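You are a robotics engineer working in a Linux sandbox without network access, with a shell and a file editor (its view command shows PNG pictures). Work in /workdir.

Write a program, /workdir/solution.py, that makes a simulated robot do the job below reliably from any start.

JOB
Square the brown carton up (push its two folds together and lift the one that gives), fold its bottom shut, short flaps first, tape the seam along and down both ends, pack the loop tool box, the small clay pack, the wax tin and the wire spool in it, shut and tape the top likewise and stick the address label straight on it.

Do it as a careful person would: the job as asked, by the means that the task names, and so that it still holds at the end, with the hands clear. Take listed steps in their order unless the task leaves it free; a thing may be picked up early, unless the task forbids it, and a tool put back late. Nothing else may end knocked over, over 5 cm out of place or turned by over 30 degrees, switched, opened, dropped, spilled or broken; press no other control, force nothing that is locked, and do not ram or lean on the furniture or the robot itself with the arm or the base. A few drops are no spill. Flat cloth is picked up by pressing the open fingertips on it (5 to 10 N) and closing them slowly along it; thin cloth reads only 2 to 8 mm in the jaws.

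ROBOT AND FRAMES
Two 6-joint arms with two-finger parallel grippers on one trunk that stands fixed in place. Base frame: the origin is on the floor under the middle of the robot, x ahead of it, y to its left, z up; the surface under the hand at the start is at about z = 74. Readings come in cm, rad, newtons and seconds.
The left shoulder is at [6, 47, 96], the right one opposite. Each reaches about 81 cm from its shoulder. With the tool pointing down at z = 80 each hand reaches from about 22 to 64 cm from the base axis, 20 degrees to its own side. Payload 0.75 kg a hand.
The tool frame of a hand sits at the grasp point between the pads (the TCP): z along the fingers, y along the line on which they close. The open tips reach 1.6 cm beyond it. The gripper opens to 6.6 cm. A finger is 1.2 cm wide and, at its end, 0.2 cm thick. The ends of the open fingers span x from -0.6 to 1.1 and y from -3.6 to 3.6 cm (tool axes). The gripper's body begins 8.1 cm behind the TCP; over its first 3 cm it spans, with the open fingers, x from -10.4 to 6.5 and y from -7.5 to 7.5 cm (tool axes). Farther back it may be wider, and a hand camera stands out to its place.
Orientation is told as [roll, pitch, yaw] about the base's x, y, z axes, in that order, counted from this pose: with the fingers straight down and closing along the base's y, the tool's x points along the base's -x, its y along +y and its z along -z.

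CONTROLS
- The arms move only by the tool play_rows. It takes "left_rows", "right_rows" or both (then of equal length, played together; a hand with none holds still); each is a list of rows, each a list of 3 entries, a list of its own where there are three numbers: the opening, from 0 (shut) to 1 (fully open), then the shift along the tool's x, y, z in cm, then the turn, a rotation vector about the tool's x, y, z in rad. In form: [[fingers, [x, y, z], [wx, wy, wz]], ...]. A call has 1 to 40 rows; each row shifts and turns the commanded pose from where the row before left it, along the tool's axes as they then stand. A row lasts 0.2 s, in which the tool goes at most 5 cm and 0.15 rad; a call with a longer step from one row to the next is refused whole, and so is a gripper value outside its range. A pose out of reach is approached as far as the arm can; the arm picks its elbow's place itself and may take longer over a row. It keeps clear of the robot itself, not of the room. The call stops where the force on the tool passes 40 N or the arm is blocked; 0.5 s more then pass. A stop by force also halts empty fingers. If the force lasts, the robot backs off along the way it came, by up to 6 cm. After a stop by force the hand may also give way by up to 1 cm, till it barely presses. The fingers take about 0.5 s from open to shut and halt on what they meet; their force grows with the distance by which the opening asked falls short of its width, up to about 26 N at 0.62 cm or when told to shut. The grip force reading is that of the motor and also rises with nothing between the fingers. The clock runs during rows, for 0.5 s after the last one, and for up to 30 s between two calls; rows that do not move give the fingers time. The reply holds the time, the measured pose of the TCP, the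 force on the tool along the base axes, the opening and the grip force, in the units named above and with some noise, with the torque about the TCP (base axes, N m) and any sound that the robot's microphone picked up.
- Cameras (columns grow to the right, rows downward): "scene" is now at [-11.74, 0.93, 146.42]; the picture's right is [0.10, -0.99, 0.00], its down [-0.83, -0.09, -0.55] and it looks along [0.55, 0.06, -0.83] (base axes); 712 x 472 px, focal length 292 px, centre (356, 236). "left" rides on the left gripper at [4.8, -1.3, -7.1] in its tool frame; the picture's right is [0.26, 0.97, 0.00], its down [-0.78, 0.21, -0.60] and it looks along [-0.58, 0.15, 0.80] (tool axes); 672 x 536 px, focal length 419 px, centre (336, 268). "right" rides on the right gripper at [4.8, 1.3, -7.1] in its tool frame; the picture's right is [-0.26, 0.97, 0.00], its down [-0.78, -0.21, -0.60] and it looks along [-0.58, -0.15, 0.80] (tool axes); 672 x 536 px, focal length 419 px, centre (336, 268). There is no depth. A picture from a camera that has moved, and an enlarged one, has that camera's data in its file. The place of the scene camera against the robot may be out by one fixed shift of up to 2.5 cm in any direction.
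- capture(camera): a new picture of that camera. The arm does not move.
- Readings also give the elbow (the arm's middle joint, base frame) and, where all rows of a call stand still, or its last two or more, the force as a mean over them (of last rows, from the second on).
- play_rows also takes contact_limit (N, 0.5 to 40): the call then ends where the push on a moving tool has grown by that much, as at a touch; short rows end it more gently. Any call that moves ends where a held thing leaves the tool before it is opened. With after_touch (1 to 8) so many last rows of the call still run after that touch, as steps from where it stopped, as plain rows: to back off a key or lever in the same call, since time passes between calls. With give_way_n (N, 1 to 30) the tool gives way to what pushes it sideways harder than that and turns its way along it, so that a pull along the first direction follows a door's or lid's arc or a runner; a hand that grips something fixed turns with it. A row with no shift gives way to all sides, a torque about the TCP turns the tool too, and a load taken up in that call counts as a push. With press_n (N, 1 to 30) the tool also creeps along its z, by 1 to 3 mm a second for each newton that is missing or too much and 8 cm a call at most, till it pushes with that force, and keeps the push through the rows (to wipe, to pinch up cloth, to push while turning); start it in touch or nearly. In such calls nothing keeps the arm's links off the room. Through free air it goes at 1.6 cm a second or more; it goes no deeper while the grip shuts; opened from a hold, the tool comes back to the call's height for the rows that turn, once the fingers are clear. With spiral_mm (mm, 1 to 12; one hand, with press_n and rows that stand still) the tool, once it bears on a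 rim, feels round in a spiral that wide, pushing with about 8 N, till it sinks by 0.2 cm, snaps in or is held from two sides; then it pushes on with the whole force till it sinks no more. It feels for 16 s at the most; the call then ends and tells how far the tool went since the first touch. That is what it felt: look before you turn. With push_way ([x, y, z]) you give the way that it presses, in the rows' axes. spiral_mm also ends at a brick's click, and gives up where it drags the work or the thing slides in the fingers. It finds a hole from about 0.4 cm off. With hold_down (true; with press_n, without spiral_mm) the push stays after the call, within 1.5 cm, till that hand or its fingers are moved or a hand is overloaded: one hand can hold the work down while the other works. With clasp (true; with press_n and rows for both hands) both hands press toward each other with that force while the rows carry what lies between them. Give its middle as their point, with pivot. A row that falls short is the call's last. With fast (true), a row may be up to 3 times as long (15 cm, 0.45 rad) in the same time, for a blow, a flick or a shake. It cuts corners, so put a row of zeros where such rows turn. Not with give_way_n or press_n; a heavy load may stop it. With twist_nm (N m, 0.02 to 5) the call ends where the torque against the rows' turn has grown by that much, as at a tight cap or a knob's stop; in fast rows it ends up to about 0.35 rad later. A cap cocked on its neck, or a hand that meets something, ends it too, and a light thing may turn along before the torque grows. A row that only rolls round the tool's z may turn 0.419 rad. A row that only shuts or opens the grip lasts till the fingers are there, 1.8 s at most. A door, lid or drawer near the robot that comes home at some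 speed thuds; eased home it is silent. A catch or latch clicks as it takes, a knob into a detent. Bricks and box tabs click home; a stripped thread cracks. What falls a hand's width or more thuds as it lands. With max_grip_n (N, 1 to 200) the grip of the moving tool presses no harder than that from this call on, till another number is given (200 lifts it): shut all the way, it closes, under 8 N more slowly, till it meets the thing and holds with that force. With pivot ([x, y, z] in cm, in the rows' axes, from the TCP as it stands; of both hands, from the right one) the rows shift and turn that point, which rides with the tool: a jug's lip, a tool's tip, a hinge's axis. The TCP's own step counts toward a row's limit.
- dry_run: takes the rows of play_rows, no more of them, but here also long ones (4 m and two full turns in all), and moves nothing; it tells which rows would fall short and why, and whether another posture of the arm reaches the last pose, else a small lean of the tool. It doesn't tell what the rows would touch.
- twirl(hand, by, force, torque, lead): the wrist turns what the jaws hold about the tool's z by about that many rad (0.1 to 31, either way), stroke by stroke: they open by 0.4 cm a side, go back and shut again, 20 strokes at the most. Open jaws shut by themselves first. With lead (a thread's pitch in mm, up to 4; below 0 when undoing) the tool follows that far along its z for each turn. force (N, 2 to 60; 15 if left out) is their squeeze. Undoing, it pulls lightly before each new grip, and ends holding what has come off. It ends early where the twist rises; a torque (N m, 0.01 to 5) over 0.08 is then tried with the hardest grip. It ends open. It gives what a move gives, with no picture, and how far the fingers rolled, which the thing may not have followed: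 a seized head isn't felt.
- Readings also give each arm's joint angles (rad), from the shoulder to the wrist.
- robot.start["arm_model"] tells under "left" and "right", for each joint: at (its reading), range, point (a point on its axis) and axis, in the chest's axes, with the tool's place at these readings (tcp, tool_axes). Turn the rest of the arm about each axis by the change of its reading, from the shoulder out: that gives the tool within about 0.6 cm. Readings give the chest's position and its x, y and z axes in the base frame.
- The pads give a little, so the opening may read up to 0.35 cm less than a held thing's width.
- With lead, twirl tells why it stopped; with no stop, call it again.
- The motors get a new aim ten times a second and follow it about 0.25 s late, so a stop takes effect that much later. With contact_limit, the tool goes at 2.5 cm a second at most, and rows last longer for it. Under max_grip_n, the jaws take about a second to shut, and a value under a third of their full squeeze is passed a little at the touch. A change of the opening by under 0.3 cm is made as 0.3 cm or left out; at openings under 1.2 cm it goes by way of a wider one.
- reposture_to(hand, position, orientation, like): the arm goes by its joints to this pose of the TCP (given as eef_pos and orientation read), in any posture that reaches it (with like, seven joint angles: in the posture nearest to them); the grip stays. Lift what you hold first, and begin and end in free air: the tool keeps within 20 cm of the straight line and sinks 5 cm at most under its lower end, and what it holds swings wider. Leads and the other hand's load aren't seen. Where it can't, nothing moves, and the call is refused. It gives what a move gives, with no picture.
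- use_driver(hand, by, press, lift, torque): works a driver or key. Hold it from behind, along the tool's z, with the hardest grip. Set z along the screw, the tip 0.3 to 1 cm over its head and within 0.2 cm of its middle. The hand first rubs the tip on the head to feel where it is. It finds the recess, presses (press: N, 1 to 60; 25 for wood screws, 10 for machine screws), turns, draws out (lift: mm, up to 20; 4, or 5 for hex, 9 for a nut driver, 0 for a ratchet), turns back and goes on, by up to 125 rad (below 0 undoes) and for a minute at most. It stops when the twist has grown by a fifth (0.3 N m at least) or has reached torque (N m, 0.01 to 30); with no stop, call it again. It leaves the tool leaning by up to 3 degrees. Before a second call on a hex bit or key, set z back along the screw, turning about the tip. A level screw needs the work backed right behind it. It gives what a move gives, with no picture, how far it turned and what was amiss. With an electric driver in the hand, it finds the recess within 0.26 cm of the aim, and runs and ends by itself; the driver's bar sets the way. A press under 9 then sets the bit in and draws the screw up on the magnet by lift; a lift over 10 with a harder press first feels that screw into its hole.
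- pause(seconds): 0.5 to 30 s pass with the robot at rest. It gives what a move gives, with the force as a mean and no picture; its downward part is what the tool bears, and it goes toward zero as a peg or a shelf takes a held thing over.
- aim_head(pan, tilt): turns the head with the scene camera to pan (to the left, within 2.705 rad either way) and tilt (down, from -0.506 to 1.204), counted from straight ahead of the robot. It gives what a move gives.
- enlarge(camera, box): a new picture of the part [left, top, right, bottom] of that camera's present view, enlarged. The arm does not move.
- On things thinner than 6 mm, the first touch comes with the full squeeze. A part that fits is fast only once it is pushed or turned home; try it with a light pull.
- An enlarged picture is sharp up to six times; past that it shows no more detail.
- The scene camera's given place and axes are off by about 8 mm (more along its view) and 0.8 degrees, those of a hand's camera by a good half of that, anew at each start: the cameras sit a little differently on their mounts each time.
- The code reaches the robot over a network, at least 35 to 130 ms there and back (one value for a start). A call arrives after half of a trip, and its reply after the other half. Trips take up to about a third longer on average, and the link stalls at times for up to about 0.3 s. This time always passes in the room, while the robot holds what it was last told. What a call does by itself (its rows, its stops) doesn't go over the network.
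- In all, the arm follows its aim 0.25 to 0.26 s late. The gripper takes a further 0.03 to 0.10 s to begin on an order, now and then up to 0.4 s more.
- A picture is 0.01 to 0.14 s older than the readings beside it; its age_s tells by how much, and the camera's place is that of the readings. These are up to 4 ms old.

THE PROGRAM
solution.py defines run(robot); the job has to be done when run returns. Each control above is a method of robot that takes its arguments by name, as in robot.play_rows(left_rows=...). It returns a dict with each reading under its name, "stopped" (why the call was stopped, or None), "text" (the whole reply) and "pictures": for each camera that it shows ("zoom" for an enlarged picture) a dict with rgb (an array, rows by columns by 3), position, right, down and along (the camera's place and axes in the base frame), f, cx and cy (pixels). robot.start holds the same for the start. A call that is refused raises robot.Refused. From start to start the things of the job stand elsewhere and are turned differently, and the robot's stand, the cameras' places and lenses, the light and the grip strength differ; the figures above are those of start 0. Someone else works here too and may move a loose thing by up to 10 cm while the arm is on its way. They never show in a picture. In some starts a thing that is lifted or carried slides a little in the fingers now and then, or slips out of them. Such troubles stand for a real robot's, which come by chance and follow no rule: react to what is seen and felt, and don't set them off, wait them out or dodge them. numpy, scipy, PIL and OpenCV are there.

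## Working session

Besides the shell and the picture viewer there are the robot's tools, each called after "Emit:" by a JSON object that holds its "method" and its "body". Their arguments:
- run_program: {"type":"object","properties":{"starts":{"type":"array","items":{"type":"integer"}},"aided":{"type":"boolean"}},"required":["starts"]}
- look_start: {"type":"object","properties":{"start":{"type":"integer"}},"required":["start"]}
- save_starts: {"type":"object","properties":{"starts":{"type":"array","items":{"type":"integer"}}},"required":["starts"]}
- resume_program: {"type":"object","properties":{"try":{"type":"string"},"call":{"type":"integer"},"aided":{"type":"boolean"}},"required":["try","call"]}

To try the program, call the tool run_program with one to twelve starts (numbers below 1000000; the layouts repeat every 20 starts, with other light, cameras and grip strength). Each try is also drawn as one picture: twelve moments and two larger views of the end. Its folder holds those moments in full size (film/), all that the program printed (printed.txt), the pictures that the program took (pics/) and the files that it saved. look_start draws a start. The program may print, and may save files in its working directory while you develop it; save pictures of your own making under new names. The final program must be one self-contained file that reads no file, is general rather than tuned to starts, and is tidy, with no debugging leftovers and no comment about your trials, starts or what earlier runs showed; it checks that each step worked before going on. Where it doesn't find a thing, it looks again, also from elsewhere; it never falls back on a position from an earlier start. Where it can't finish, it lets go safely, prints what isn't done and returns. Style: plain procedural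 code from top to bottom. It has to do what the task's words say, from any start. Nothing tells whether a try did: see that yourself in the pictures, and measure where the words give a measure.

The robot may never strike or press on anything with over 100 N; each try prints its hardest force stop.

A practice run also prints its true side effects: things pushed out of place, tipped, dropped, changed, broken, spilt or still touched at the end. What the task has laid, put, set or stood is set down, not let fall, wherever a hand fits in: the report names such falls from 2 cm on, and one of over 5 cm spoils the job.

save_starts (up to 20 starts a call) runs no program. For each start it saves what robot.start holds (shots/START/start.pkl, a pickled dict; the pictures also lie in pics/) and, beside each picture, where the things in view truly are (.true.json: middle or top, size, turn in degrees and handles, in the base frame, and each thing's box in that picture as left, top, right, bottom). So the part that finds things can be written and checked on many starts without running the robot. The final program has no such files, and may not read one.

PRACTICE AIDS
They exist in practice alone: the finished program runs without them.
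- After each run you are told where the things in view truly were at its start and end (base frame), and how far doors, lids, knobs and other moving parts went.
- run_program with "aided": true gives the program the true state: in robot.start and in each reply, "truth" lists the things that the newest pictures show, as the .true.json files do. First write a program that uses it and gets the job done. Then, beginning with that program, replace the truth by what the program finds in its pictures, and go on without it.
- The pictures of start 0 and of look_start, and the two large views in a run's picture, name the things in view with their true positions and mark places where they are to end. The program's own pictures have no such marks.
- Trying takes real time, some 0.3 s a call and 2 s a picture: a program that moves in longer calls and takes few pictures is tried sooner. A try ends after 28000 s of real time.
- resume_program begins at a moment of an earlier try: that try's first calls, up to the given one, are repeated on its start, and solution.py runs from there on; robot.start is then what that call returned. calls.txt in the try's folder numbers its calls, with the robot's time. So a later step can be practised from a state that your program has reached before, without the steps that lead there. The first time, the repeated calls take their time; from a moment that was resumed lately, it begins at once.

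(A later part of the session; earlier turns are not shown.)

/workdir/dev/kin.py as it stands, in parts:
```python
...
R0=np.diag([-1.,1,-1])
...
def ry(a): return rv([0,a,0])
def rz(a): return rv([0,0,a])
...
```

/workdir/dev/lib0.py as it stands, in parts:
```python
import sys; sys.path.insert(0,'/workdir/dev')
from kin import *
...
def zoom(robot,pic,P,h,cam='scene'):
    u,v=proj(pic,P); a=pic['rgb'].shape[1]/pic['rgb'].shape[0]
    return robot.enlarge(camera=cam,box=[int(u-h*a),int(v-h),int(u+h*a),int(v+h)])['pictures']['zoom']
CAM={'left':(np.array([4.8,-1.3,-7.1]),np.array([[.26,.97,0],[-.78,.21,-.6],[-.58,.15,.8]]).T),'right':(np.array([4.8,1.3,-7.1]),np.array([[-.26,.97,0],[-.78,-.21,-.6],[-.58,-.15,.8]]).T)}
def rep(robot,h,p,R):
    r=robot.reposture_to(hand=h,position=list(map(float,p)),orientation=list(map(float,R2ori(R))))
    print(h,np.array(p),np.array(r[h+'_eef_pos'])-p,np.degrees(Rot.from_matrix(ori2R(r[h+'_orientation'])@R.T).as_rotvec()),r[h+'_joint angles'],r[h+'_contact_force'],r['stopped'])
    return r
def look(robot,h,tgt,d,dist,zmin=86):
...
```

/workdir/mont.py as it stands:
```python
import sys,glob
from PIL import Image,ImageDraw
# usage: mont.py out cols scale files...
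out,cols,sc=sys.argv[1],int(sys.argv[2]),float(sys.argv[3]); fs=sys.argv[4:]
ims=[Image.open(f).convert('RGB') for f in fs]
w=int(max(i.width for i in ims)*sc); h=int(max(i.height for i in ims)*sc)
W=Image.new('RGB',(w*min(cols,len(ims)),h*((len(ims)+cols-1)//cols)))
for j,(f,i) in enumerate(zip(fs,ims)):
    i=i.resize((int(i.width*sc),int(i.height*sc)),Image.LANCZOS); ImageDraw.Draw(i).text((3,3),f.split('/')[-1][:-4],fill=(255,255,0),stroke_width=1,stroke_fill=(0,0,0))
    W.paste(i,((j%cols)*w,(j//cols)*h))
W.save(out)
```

View /workdir/v/a.png

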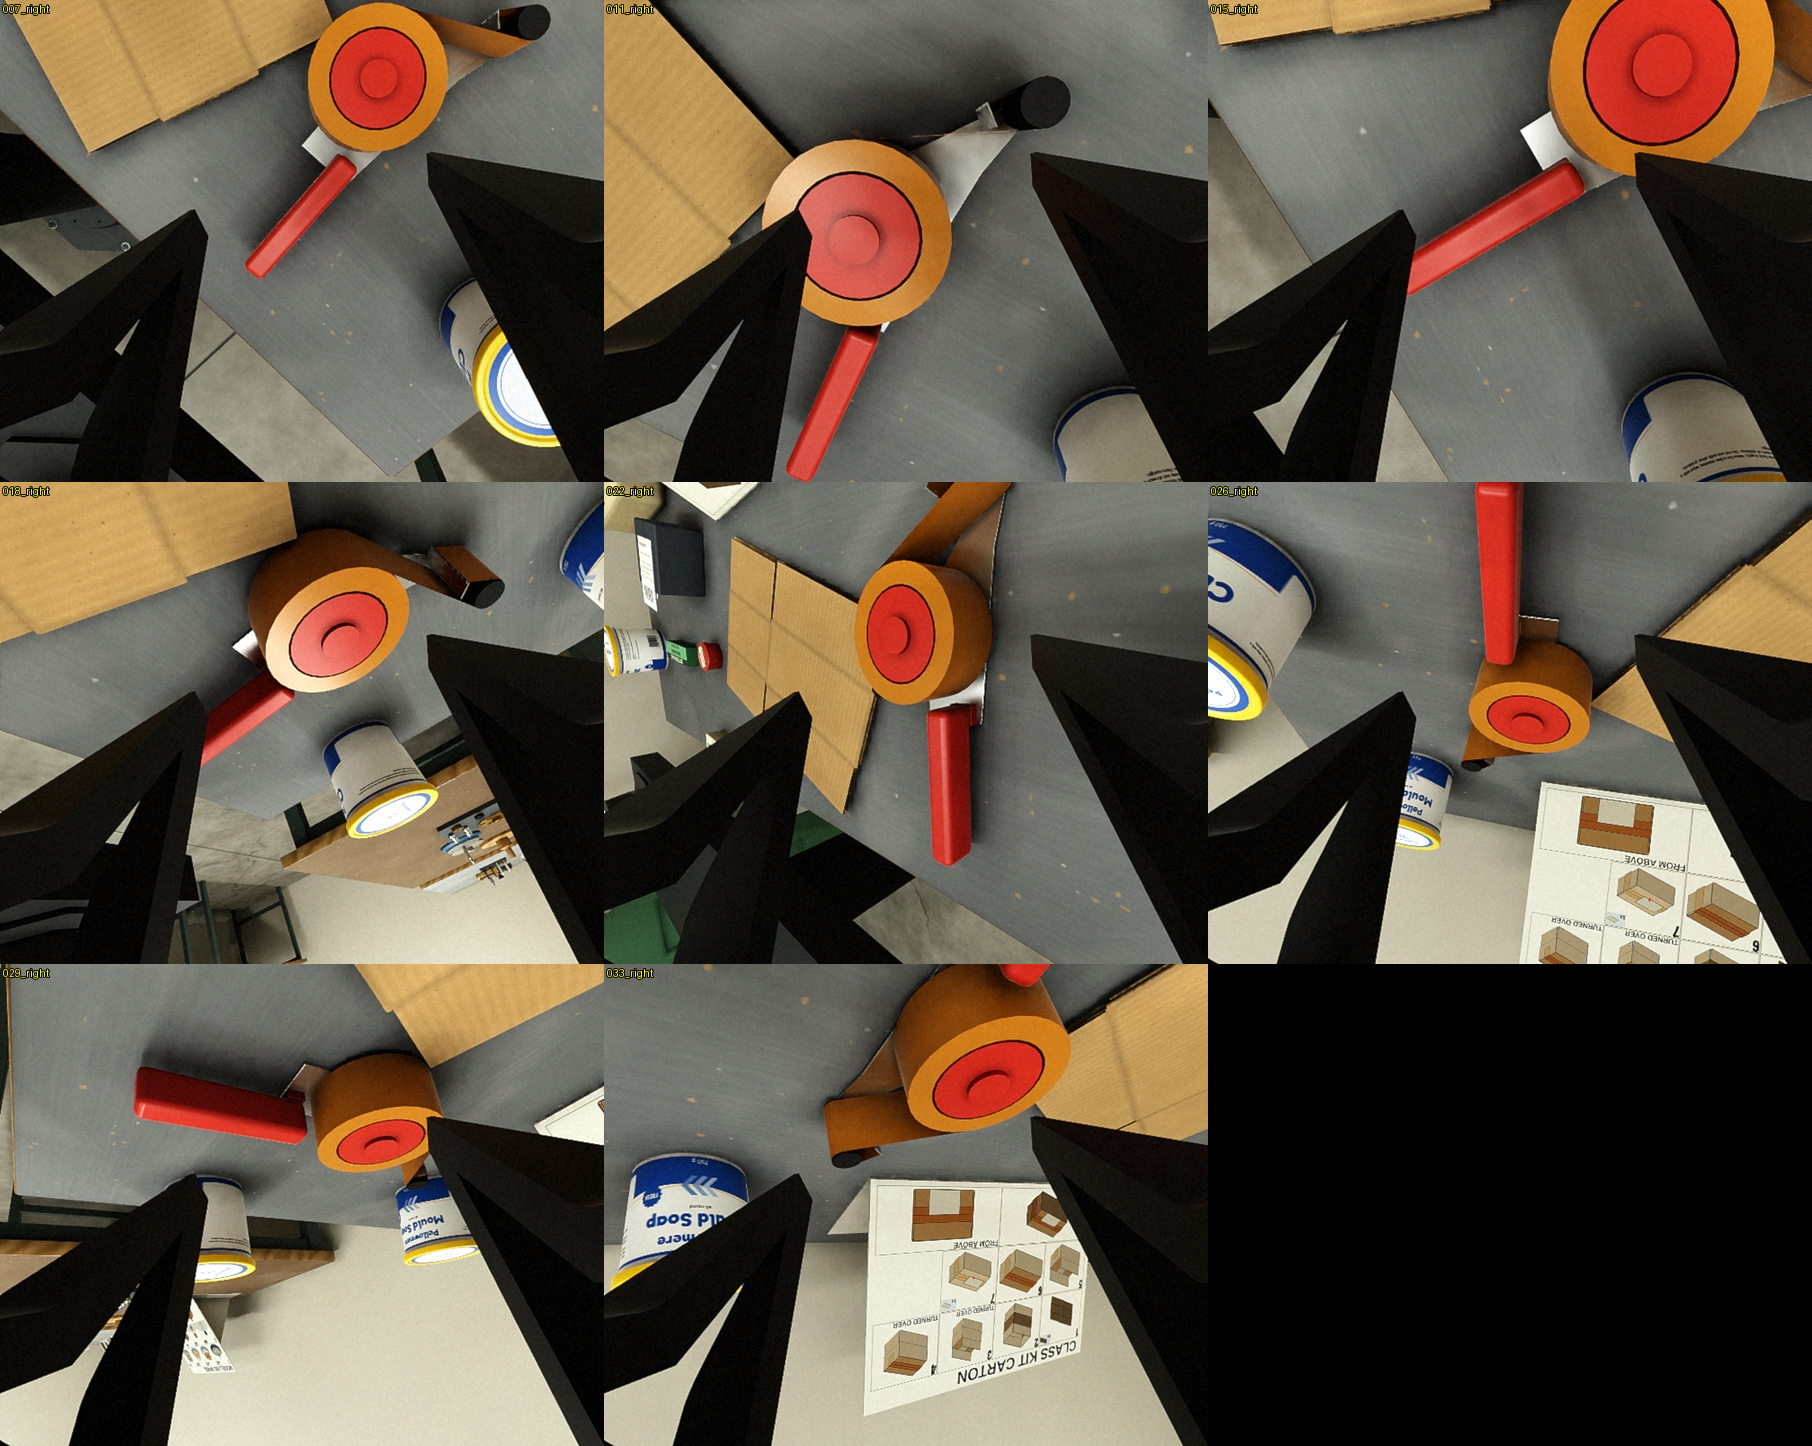

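View /workdir/v/b.png

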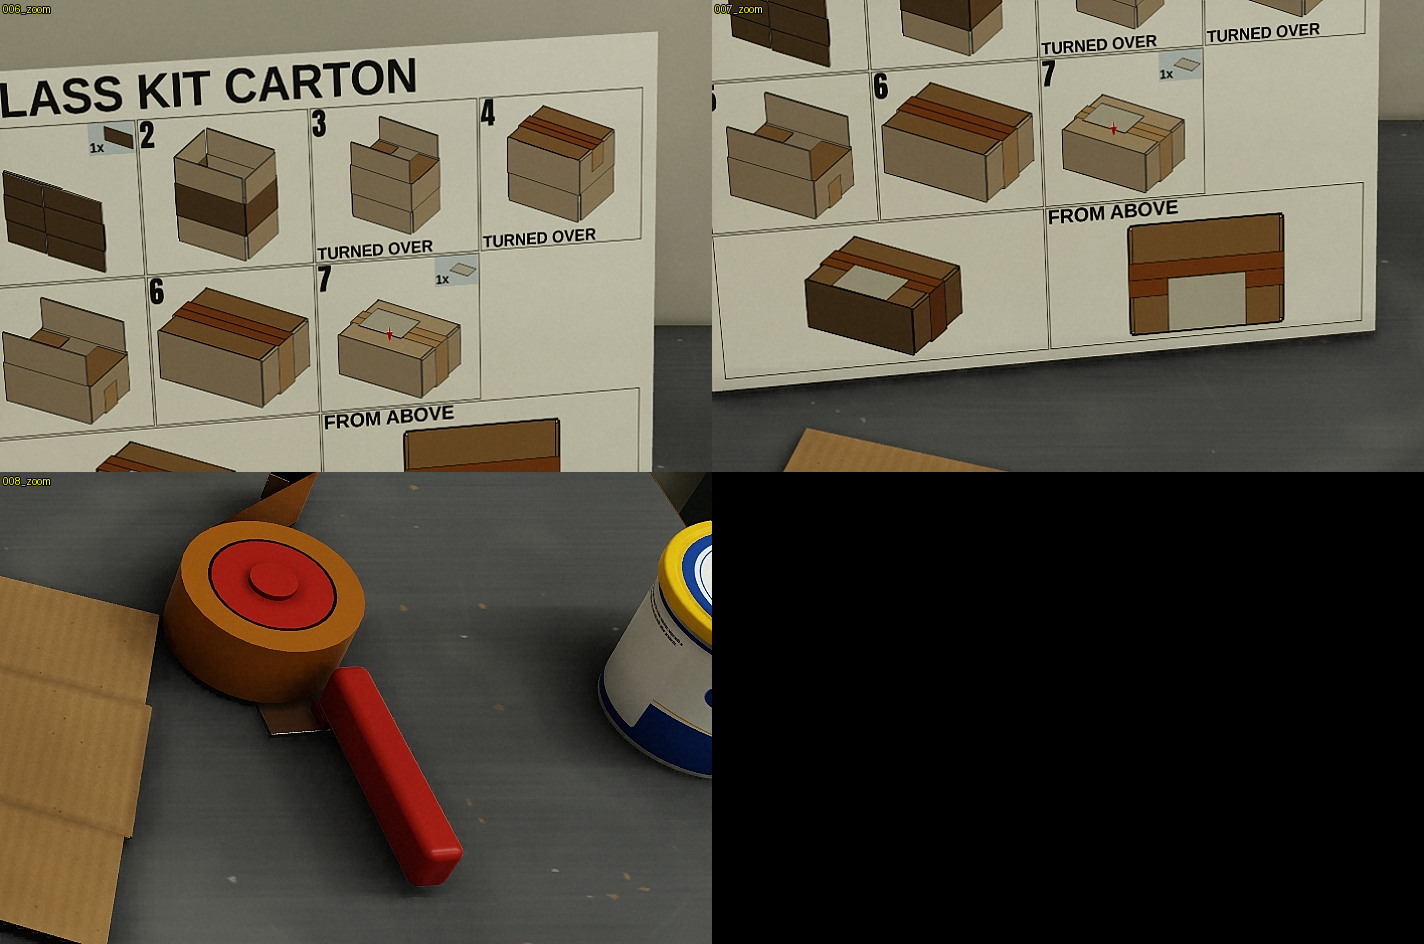

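```bash
cd /workdir; cat > solution.py <<'EOF'
import sys; sys.path.insert(0,'/workdir/dev')
from lib0 import *
def run(robot):
    rep(robot,'right',[30,-55,115],R0); rep(robot,'left',[30,55,115],R0)
    robot.aim_head(pan=0,tilt=0.8)
    G=np.array([62,-38,77.])
    for t,d,dist in [(G,[0,0,-1],24),(G,[0,-.7,-.6],24),(G,[.5,-.6,-.5],24),(G,[0,.7,-.6],24),(G,[-.3,-.3,-1],22)]:
        rep(robot,'right',[40,-40,110],R0)
        try:
            pic=look(robot,'right',t,d,dist)
            if pic: zoom(robot,pic,G,90,'right')
        except robot.Refused as e: print(e)
    # the gripper from several sides
    for R in [R0,rz(1.57)@R0,ry(-1.2)@R0,rz(1.57)@ry(-1.5)@R0,rz(1.57)@ry(-1.5)@rz(1.57)@R0]:
        try: rep(robot,'right',[35,-10,112],R)
        except robot.Refused as e: print(e); continue
        pic=robot.capture(camera='scene')['pictures']['scene']
        zoom(robot,pic,np.array([35,-10,112])-R[:,2]*10,110)
EOF
```

```text
(no output)
```

Emit:
{"method": "run_program", "body": {"starts": [0]}}

```text
start 0: the program ran to its end; ended at 41 s after 38 calls; force stops 0; side effects: none; picture: runs/006_start0/film.png
truly, at the start (base frame, cm): loop tool box middle [46.4, 32.8, 75.2], turned 85.0 degrees; brown carton inside top [46.0, -1.6, 81.8], turned -110.0 degrees; small clay pack middle [29.3, 13.8, 75.6], turned 82.0 degrees; wax tin middle [46.7, 15.9, 75.3], turned -165.0 degrees; wire spool middle [64.1, 35.3, 75.7], turned 173.0 degrees; address label middle [60.9, 23.7, 81.5], turned -104.0 degrees; lid middle [46.0, 52.5, 84.6], turned -90.0 degrees; shellac tub middle [46.0, 52.5, 79.4], turned -90.0 degrees; brown carton back bottom flap middle [36.8, -14.3, 75.1], turned to 0.0 degrees (shut 90.0, open 0.0); label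 feeder middle [63.5, 23.1, 77.7], turned -104.0 degrees; brown carton front bottom flap middle [41.8, -0.2, 74.2], turned to 0.0 degrees (shut 90.0, open 0.0); brown carton back wall middle [45.0, -17.2, 75.1], turned to 178.0 degrees (shut 90.0, open 0.0); brown carton left bottom flap middle [43.4, 3.0, 74.8], turned to 0.0 degrees (shut 90.0, open 0.0); brown carton left wall middle [51.1, 0.3, 74.8], turned to 2.0 degrees (shut 90.0, open 0.0); brown carton back top flap middle [53.1, -20.1, 75.1], turned to 0.0 degrees (shut 90.0, open 0.0); brown carton front top flap middle [58.1, -5.9, 74.2], turned to 0.0 degrees (shut 90.0, open 0.0)
truly, at the end (base frame, cm): loop tool box middle [46.4, 32.8, 75.2], turned 85.0 degrees; brown carton inside top [46.0, -1.6, 81.8], turned -110.0 degrees; small clay pack middle [29.3, 13.8, 75.6], turned 82.0 degrees; wax tin middle [46.7, 15.9, 75.3], turned -165.0 degrees; wire spool middle [64.1, 35.3, 75.7], turned 173.0 degrees; address label middle [60.9, 23.7, 81.5], turned -104.0 degrees; lid middle [46.0, 52.5, 84.6], turned -90.0 degrees; brown carton back bottom flap middle [36.8, -14.3, 75.1], turned to 0.0 degrees (shut 90.0, open 0.0); brown carton right bottom flap middle [36.0, -17.7, 74.4], turned to -0.0 degrees (shut 90.0, open 0.0); brown carton back wall middle [45.0, -17.2, 75.1], turned to 178.0 degrees (shut 90.0, open 0.0); brown carton front bottom flap middle [41.8, -0.2, 74.2], turned to 0.0 degrees (shut 90.0, open 0.0); brown carton left bottom flap middle [43.4, 3.0, 74.8], turned to 0.0 degrees (shut 90.0, open 0.0); shellac tub middle [46.0, 52.5, 79.4], turned -90.0 degrees; brown carton left wall middle [51.1, 0.3, 74.8], turned to 2.0 degrees (shut 90.0, open 0.0); brown carton back top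 flap middle [53.1, -20.1, 75.1], turned to 0.0 degrees (shut 90.0, open 0.0); brown carton front top flap middle [58.1, -5.9, 74.2], turned to 0.0 degrees (shut 90.0, open 0.0)
truly, parts that move: brown carton back bottom flap turns from 90 (shut) to 0 (open) degrees: 0 at the start, 0 to 0 on the way, 0 at the end; brown carton front bottom flap turns from 90 (shut) to 0 (open) degrees: 0 at the start, 0 to 0 on the way, 0 at the end; brown carton back wall turns from 90 (shut) to 0 (open) degrees: 178 at the start, 178 to 178 on the way, 178 at the end; brown carton left bottom flap turns from 90 (shut) to 0 (open) degrees: 0 at the start, 0 to 0 on the way, 0 at the end; brown carton left wall turns from 90 (shut) to 0 (open) degrees: 2 at the start, 2 to 2 on the way, 2 at the end; brown carton back top flap turns from 90 (shut) to 0 (open) degrees: 0 at the start, 0 to 0 on the way, 0 at the end; brown carton front top flap turns from 90 (shut) to 0 (open) degrees: 0 at the start, 0 to 0 on the way, 0 at the end; brown carton left top flap turns from 90 (shut) to 0 (open) degrees: 0 at the start, 0 to 0 on the way, 0 at the end
right [ 30 -55 115] [ 0.52 -0.06 -0.52] [ 0.4   0.97 -0.  ] [-0.318, -0.284, 0.0, 1.587, 0.002, 1.861, -0.318] [4.0, -1.6, 3.6] None
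left [ 30  55 115] [ 0.56  0.03 -0.62] [-0.51  1.03 -0.28] [-0.318, -0.284, 0.0, 1.59, 0.003, 1.857, -0.323] [4.5, 0.4, 2.2] None
right [ 40 -40 110] [-0.27 -0.3  -0.43] [-0.17  1.09 -0.06] [0.195, -0.033, 0.0, 1.491, 0.0, 1.703, 0.197] [-4.8, -1.2, -3.1] None
right [ 40 -40 110] [ 0.54  0.04 -1.12] [-0.28  1.32 -0.4 ] [0.201, -0.002, 0.0, 1.478, 0.0, 1.691, 0.208] [6.5, 1.2, 1.5] None
right [ 40 -40 110] [ 0.53  0.1  -1.12] [-0.51  1.38 -0.11] [0.204, -0.002, 0.0, 1.478, -0.002, 1.691, 0.204] [5.5, 2.4, 1.3] None
right [ 40 -40 110] [ 0.3   0.07 -1.53] [-0.69  2.12  0.01] [0.206, -0.002, 0.0, 1.492, -0.003, 1.691, 0.204] [-0.2, 0.9, -3.8] None
right [ 40 -40 110] [ 0.5   0.04 -1.15] [-0.17  1.95 -0.34] [0.199, 0.002, 0.0, 1.475, 0.003, 1.698, 0.204] [5.2, 0.9, 1.5] None
right [ 35 -10 112] [ 0.51  0.43 -2.13] [-2.06  1.38 -0.43] [0.904, 0.553, 0.0, 0.627, -0.002, 2.007, 0.909] [3.6, 2.8, -0.2] None
right [ 35 -10 112] [ 0.36  0.31 -1.84] [-2.    1.5  -0.31] [0.904, 0.548, 0.0, 0.625, -0.002, 2.014, -0.663] [-2.4, -3.5, -3.3] None
right [ 35 -10 112] [ 0.21  0.39 -1.67] [-2.22  1.28 -0.44] [1.293, 0.143, 0.0, 1.66, -1.227, 1.253, 1.653] [1.6, 7.6, 0.9] None
right [ 35 -10 112] [ 0.47  0.35 -1.56] [-1.38  1.75 -0.18] [0.536, 0.047, 0.0, 1.984, -1.408, -1.049, 1.122] [4.8, 4.1, -0.4] None
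right [ 35 -10 112] [ 0.3   0.26 -1.58] [-1.44  2.13  0.28] [0.534, 0.045, 0.0, 1.986, -1.414, -1.058, -0.44] [2.5, 1.5, -1.9] None
```

```bash
cd /workdir; ls runs/006_start0/pics | grep png | tr '\n' ' '; python3 mont.py v/a.png 3 0.85 runs/006_start0/pics/*_zoom.png
```

```text
000_left.png 000_right.png 000_scene.png 007_right.png 008_zoom.png 012_right.png 013_zoom.png 017_right.png 018_zoom.png 022_right.png 023_zoom.png 027_right.png 028_zoom.png 030_scene.png 031_zoom.png 033_scene.png 034_zoom.png 036_scene.png 037_zoom.png 039_scene.png 040_zoom.png 042_scene.png 043_zoom.png 
```

View /workdir/v/a.png

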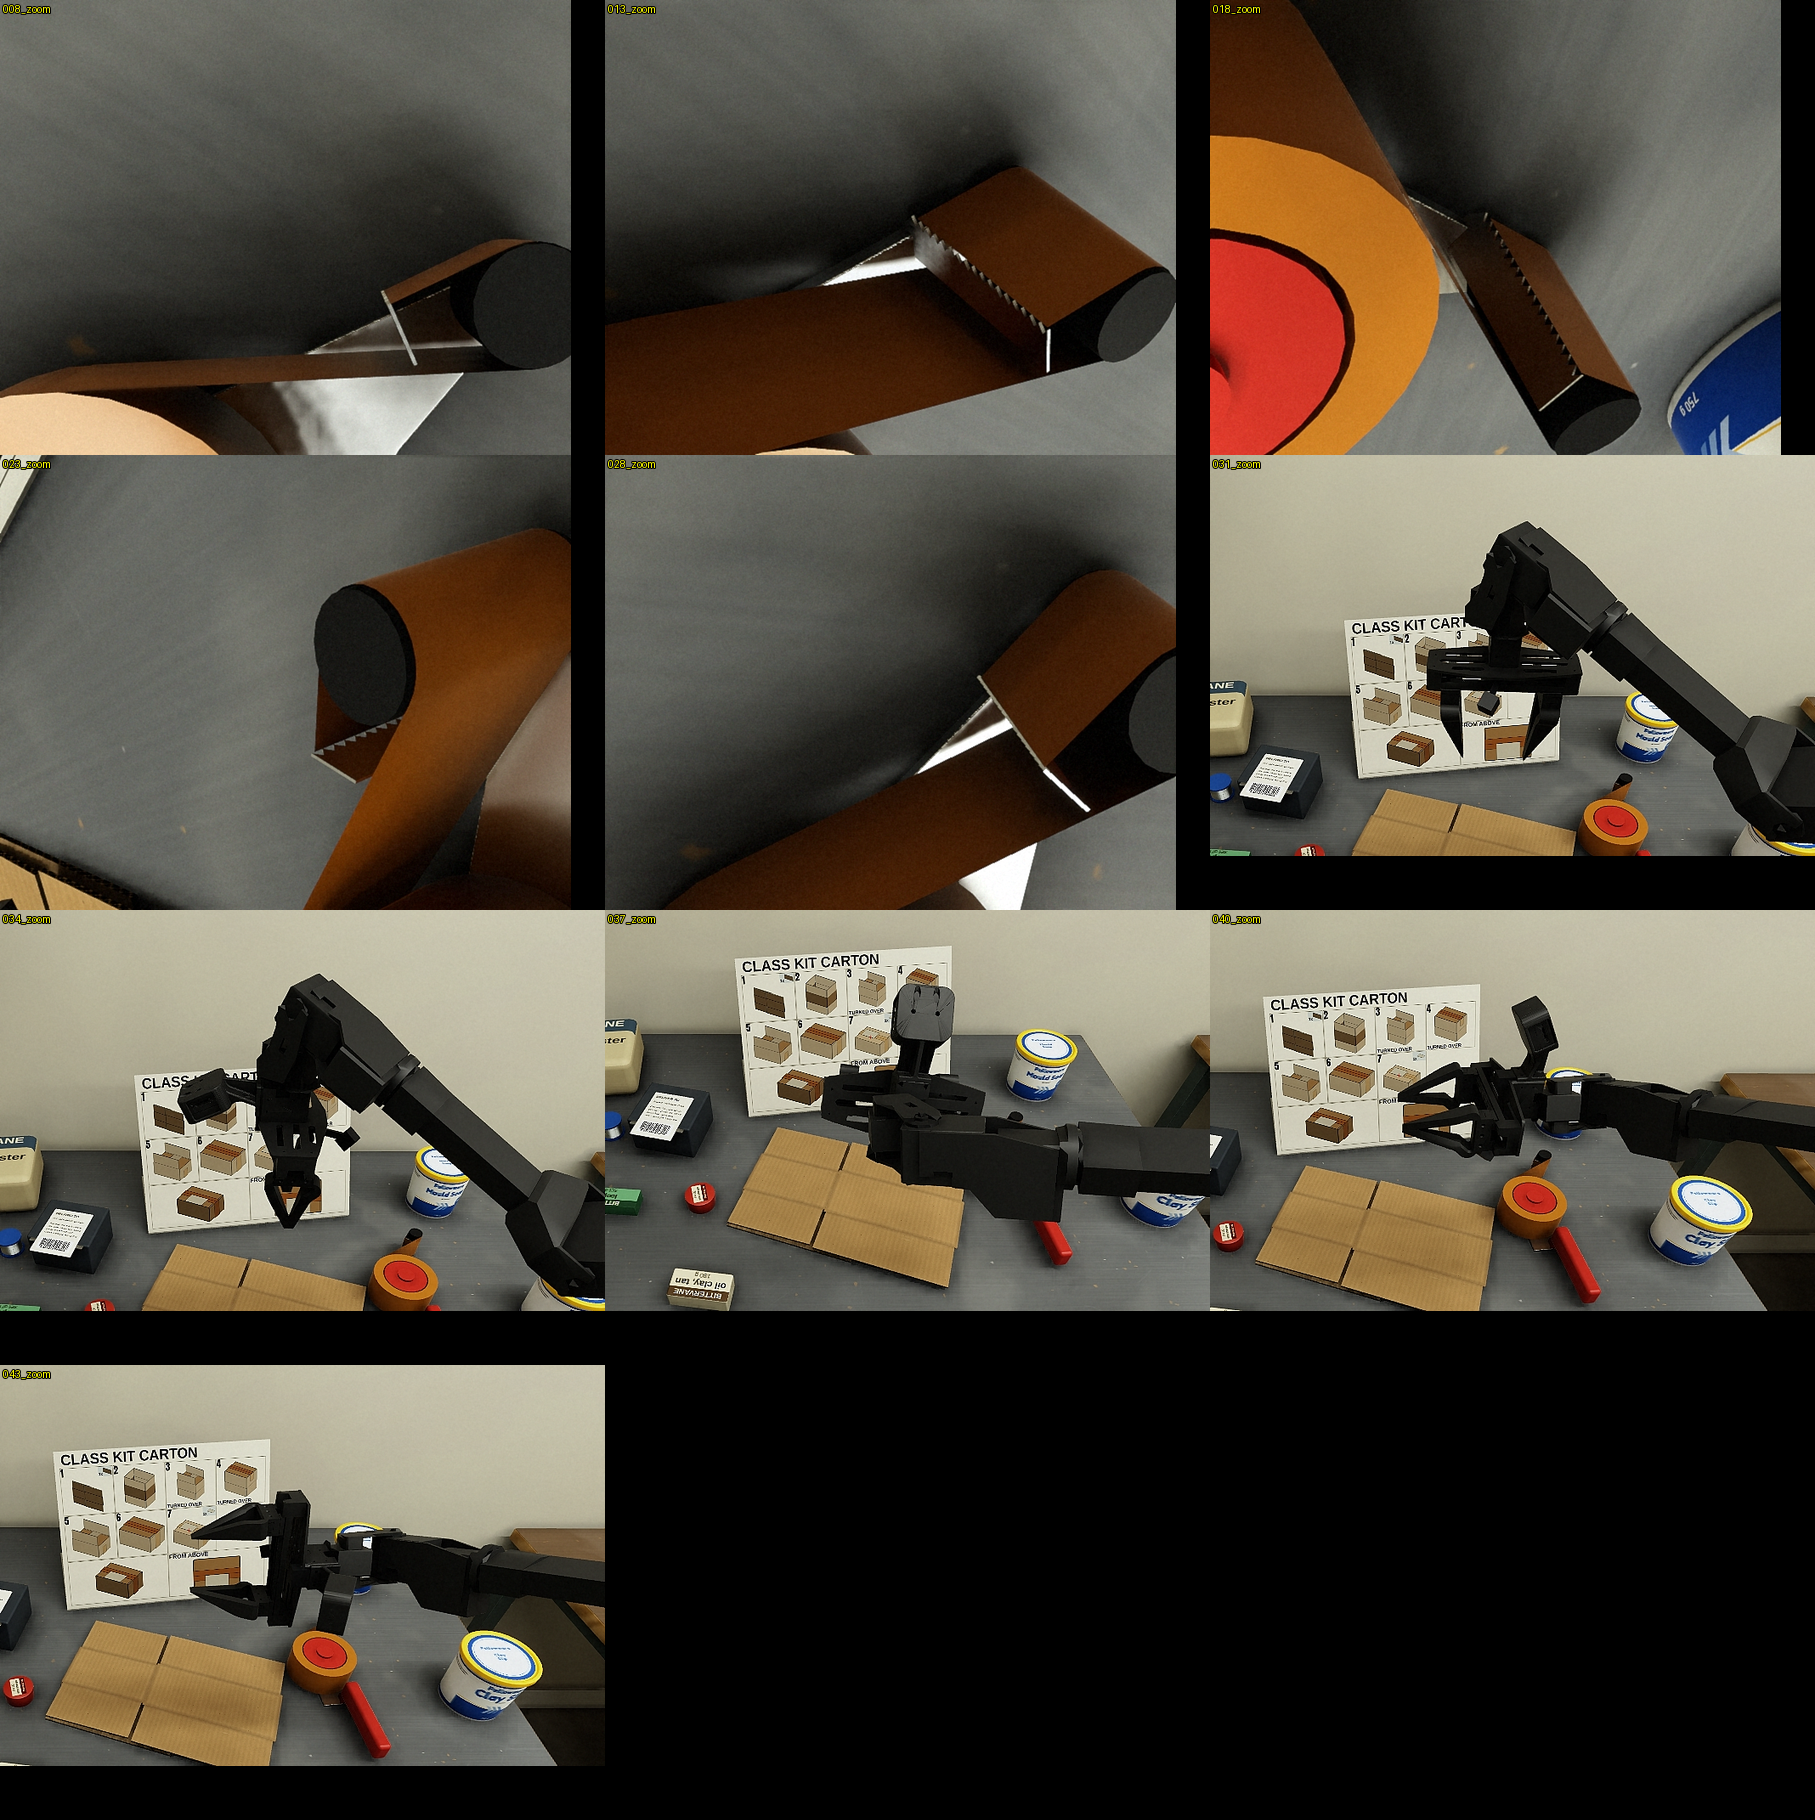

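```bash
cd /workdir; cat > dev/tools.py <<'EOF'
import sys; sys.path.insert(0,'/workdir/dev')
import json,numpy as np,cv2
def load(f):
    p=json.load(open(f[:-4]+'.json')); p={k:(np.array(v) if isinstance(v,list) else v) for k,v in p.items()}
    p['rgb']=cv2.imread(f)[:,:,::-1].copy(); return p
def proj(pic,P):
    d=np.asarray(P,float)-pic['position']
    z=d@pic['along']
    return np.stack([pic['cx']+pic['f']*(d@pic['right'])/z,pic['cy']+pic['f']*(d@pic['down'])/z],-1)
def ortho(pic,z,x0,x1,y0,y1,s=20,grid=True):
    X,Y=np.meshgrid(np.arange(x1,x0,-1/s),np.arange(y1,y0,-1/s),indexing='ij')
    uv=proj(pic,np.stack([X,Y,X*0+z],-1)).astype(np.float32)-0.5
    im=cv2.remap(pic['rgb'],uv[...,0],uv[...,1],cv2.INTER_LINEAR)
    if grid:
        for x in range(int(x0),int(x1)+1):
            for y in range(int(y0),int(y1)+1):
                c=(int((y1-y)*s),int((x1-x)*s))
                cv2.circle(im,c,2 if x%5==0 and y%5==0 else 0,(0,255,255),-1)
                if x%5==0 and y%5==0: cv2.putText(im,f'{x},{y}',c,0,.35,(0,255,255))
    return im
def save(f,im): cv2.imwrite(f,im[:,:,::-1])
EOF
python3 -c "
from dev.tools import *
a=load('runs/005_start0/pics/007_right.png'); b=load('runs/005_start0/pics/011_right.png'); c=load('runs/006_start0/pics/007_right.png')
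print(a['position'],b['position'],c['position'])
save('v/a.png',np.hstack([ortho(a,79.4,30,68,-48,-28,24),ortho(a,78.4,30,68,-48,-28,24),ortho(b,79.4,30,68,-48,-28,24),ortho(c,79.4,30,68,-48,-28,24)]))"
```

```text
[ 43.02 -37.87 109.82] [ 57.99 -37.86  98.85] [ 61.66 -37.87 100.22]
```

View /workdir/v/a.png

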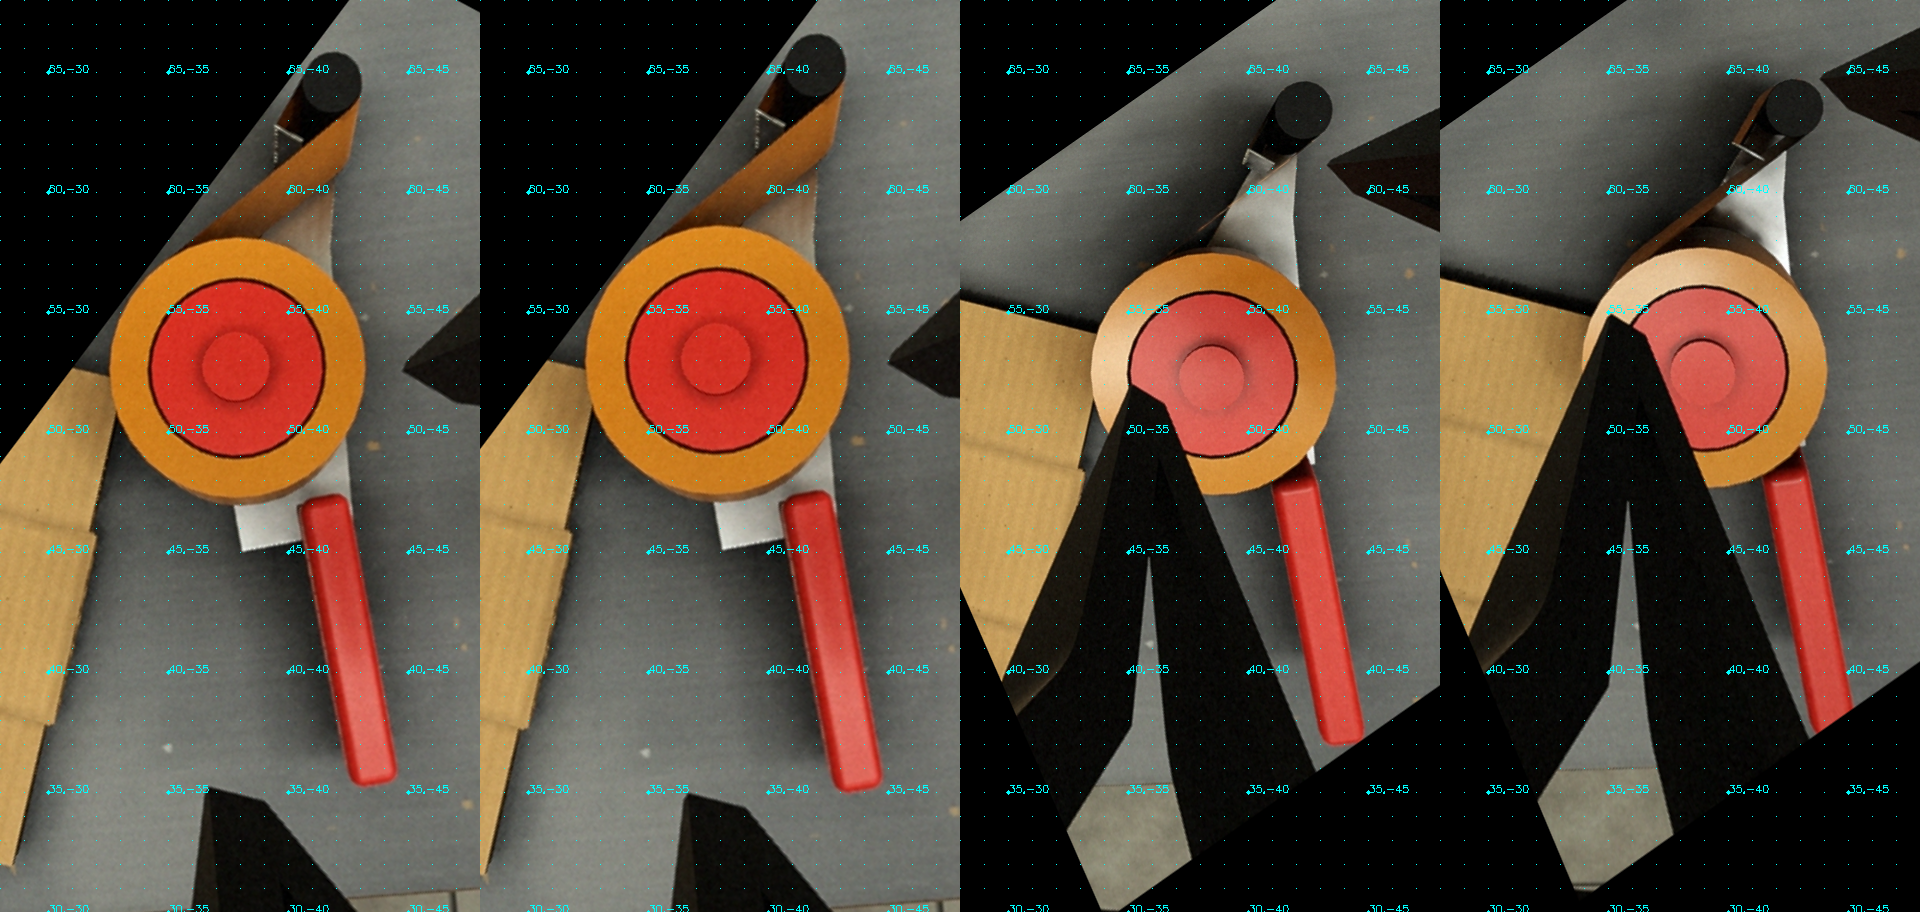

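```bash
cd /workdir; cat > solution.py <<'EOF'
import sys; sys.path.insert(0,'/workdir/dev')
from lib0 import *
def show(t,r,h='right'):
    print(t,r['time_s'],r[h+'_eef_pos'],r[h+'_orientation'],r[h+'_contact_force'],r[h+'_width'],r[h+'_grasp_force'],r['stopped'],list(r['pictures']))
def run(robot):
    r=rep(robot,'right',[30,-30,90],R0); show('rep',r)
    Z=[1,[0,0,0],[0,0,0]]
    for i in range(3): r=robot.play_rows(right_rows=[Z]); show('zero',r)
    print(r['text']); print(r.keys())
    for i in range(3):
        r=robot.play_rows(right_rows=[[1,[0,0,-2.5],[0,0,0]]]*2); show('up',r)
        r=robot.play_rows(right_rows=[[1,[0,0,2.5],[0,0,0]]]*2); show('down',r)
    for i in range(8):
        r=robot.play_rows(right_rows=[[1,[0,0,-.3],[0,0,0]]]); show('up.3',r)
    for i in range(8):
        r=robot.play_rows(right_rows=[[1,[0,.3,0],[0,0,0]]]); show('y.3',r)
    for i in range(8):
        r=robot.play_rows(right_rows=[[1,[0,-.3,0],[0,0,0]]]); show('y-.3',r)
    r=robot.play_rows(right_rows=[[0,[0,0,3],[0,0,0]]]*4); show('down',r)
    r=robot.play_rows(right_rows=[[0,[0,0,.3],[0,0,0]]]*30,contact_limit=5); show('touch',r); print(r['text'])
    for i in range(2): r=robot.play_rows(right_rows=[[0,[0,0,0],[0,0,0]]]*3); show('zero',r)
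    for i in range(6):
        r=robot.play_rows(right_rows=[[0,[0,0,.5],[0,0,0]]]+[[0,[0,0,0],[0,0,0]]]*3); show('push.5',r)
    for i in range(10):
        r=robot.play_rows(right_rows=[[0,[0,0,-.5],[0,0,0]]]+[[0,[0,0,0],[0,0,0]]]*3); show('back.5',r)
    r=robot.play_rows(right_rows=[[0,[0,0,0],[0,0,0]]]*10,press_n=8); show('press',r); print(r['text'])
    for i in range(2): r=robot.play_rows(right_rows=[[0,[0,0,0],[0,0,0]]]*3); show('zero',r)
    r=robot.play_rows(right_rows=[[0,[0,0,-2.5],[0,0,0]]]*2); show('up',r)
    print(robot.dry_run(right_rows=[[0,[-40,0,-2.5],[0,0,0]]]*2))
EOF
```

```text
(no output)
```

Emit:
{"method": "run_program", "body": {"starts": [0]}}

```text
start 0: the program ran to its end; ended at 63 s after 59 calls; force stops 2, the hardest at 49 N; side effects: none; picture: runs/007_start0/film.png
truly, at the start (base frame, cm): loop tool box middle [46.4, 32.8, 75.2], turned 85.0 degrees; brown carton inside top [46.0, -1.6, 81.8], turned -110.0 degrees; small clay pack middle [29.3, 13.8, 75.6], turned 82.0 degrees; wax tin middle [46.7, 15.9, 75.3], turned -165.0 degrees; wire spool middle [64.1, 35.3, 75.7], turned 173.0 degrees; address label middle [60.9, 23.7, 81.5], turned -104.0 degrees; lid middle [46.0, 52.5, 84.6], turned -90.0 degrees; shellac tub middle [46.0, 52.5, 79.4], turned -90.0 degrees; brown carton back bottom flap middle [36.8, -14.3, 75.1], turned to 0.0 degrees (shut 90.0, open 0.0); label feeder middle [63.5, 23.1, 77.7], turned -104.0 degrees; brown carton front bottom flap middle [41.8, -0.2, 74.2], turned to 0.0 degrees (shut 90.0, open 0.0); brown carton back wall middle [45.0, -17.2, 75.1], turned to 178.0 degrees (shut 90.0, open 0.0); brown carton left bottom flap middle [43.4, 3.0, 74.8], turned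 to 0.0 degrees (shut 90.0, open 0.0); brown carton left wall middle [51.1, 0.3, 74.8], turned to 2.0 degrees (shut 90.0, open 0.0); brown carton back top flap middle [53.1, -20.1, 75.1], turned to 0.0 degrees (shut 90.0, open 0.0); brown carton front top flap middle [58.1, -5.9, 74.2], turned to 0.0 degrees (shut 90.0, open 0.0)
truly, at the end (base frame, cm): loop tool box middle [46.4, 32.8, 75.2], turned 85.0 degrees; brown carton inside top [46.0, -1.6, 81.8], turned -110.0 degrees; small clay pack middle [29.3, 13.8, 75.6], turned 82.0 degrees; wax tin middle [46.7, 15.9, 75.3], turned -165.0 degrees; wire spool middle [64.1, 35.3, 75.7], turned 173.0 degrees; address label middle [60.9, 23.7, 81.5], turned -104.0 degrees; brown carton right bottom flap middle [36.0, -17.7, 74.4], turned to -0.0 degrees (shut 90.0, open 0.0); brown carton back bottom flap middle [36.8, -14.3, 75.1], turned to 0.0 degrees (shut 90.0, open 0.0); brown carton back wall middle [45.0, -17.2, 75.1], turned to 178.0 degrees (shut 90.0, open 0.0); red tape gun middle [48.4, -38.3, 76.9], turned 5.0 degrees; brown carton back top flap middle [53.1, -20.1, 75.1], turned to 0.0 degrees (shut 90.0, open 0.0); lid middle [46.0, 52.5, 84.6], turned -90.0 degrees; shellac tub middle [46.0, 52.5, 79.4], turned -90.0 degrees; brown carton front bottom flap middle [41.8, -0.2, 74.2], turned to 0.0 degrees (shut 90.0, open 0.0); label feeder middle [63.5, 23.1, 77.7], turned -104.0 degrees; clay slip tub middle [46.0, -62.0, 79.4], turned -90.0 degrees
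truly, parts that move: brown carton back bottom flap turns from 90 (shut) to 0 (open) degrees: 0 at the start, 0 to 0 on the way, 0 at the end; brown carton front bottom flap turns from 90 (shut) to 0 (open) degrees: 0 at the start, 0 to 0 on the way, 0 at the end; brown carton back wall turns from 90 (shut) to 0 (open) degrees: 178 at the start, 178 to 178 on the way, 178 at the end; brown carton left bottom flap turns from 90 (shut) to 0 (open) degrees: 0 at the start, 0 to 0 on the way, 0 at the end; brown carton left wall turns from 90 (shut) to 0 (open) degrees: 2 at the start, 2 to 2 on the way, 2 at the end; brown carton back top flap turns from 90 (shut) to 0 (open) degrees: 0 at the start, 0 to 0 on the way, 0 at the end; brown carton front top flap turns from 90 (shut) to 0 (open) degrees: 0 at the start, 0 to 0 on the way, 0 at the end; brown carton right bottom flap turns from 90 (shut) to 0 (open) degrees: -0 at the start, -0 to -0 on the way, -0 at the end
, 0.2, 2.9] 0.06 1.5 None []
back.5 46.0 [29.92, -30.24, 75.58] [-0.007, 0.016, 0.004] [0.3, 0.7, -3.0] 0.0 0.0 None []
back.5 47.4 [29.77, -30.33, 75.93] [-0.012, 0.025, 0.004] [-0.3, -0.6, -4.0] 0.0 0.1 None []
back.5 48.7 [29.82, -30.3, 76.44] [-0.012, 0.023, 0.004] [0.1, 0.7, -3.1] 0.0 0.0 None []
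back.5 50.1 [29.83, -30.28, 76.85] [-0.011, 0.021, 0.004] [1.0, 1.0, -4.4] 0.0 0.1 None []
back.5 51.4 [29.82, -30.31, 77.36] [-0.01, 0.023, 0.003] [0.3, 1.2, -3.0] 0.0 0.1 None []
back.5 52.8 [29.89, -30.35, 77.91] [-0.009, 0.021, 0.002] [0.8, 1.8, -3.4] 0.0 0.0 None []
back.5 54.1 [29.81, -30.4, 78.28] [-0.01, 0.023, 0.002] [2.3, 0.1, -4.6] 0.0 0.0 None []
back.5 55.5 [29.73, -30.44, 78.79] [-0.012, 0.026, 0.002] [-1.4, -0.7, -3.1] 0.0 0.0 None []
back.5 56.8 [29.75, -30.42, 79.33] [-0.012, 0.026, 0.002] [-0.9, -0.9, -4.5] 0.0 0.0 None []
press 59.4 [30.42, -29.99, 77.2] [0.005, -0.002, 0.002] [0.5, -0.4, 3.1] 0.0 0.0 None []
time_s: 59.4
left_eef_pos: [40.17, 30.69, 102.24]
left_orientation: [0.007, 0.01, -0.002]
left_contact_force: [0.2, -0.1, 0.7]
left_mean force: [0.06, -0.09, -0.02]
left_wrist_torque: [0.01, 0.02, 0.0]
left_width: 6.61
left_grasp_force: 0.1
left_joint angles: [0.447, 0.079, 0.0, 1.6, -0.002, 1.475, 0.445]
left_elbow: [13.51, 43.41, 125.38]
right_eef_pos: [30.42, -29.99, 77.2]
right_orientation: [0.005, -0.002, 0.002]
right_contact_force: [0.5, -0.4, 3.1]
right_mean force: [-0.69, -0.83, 1.12]
right_wrist_torque: [-0.08, 0.1, -0.04]
right_width: 0.0
right_grasp_force: 0.0
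right_joint angles: [0.606, 0.295, 0.0, 2.313, 0.007, 0.532, 0.597]
right_elbow: [17.8, -38.8, 123.0]
right joints allow a turn about the tool's z of: [2.443, -3.665]
chest position: [0.01, 0.02, 96.01]
chest axes: [[1.0, 0.0, 0.0], [0.0, 1.0, 0.0], [0.0, 0.0, 1.0]]
head pan, tilt: [0.103, 0.986]
stops so far: 2, the hardest at 49 N
zero 60.5 [30.41, -29.99, 77.18] [0.003, -0.002, 0.002] [0.0, -0.7, 2.3] 0.0 0.2 None []
zero 61.6 [30.4, -30.0, 77.17] [0.003, 0.0, 0.002] [-0.1, 0.1, 2.5] 0.0 0.2 None []
up 62.6 [29.69, -30.39, 80.98] [-0.012, 0.026, 0.002] [-0.7, -1.3, -3.4] 0.0 0.0 None []
{'stopped': None, 'text': 'right hand would fall short: row 1, 2 (row 1: joint 2 at its end (1 is at the shoulder); short by 6.8 cm and 0.0 rad; no clear posture reaches the last pose from here)', 'right hand would fall short': 'row 1, 2 (row 1: joint 2 at its end (1 is at the shoulder); short by 6.8 cm and 0.0 rad; no clear posture reaches the last pose from here)', 'pictures': {}}
```

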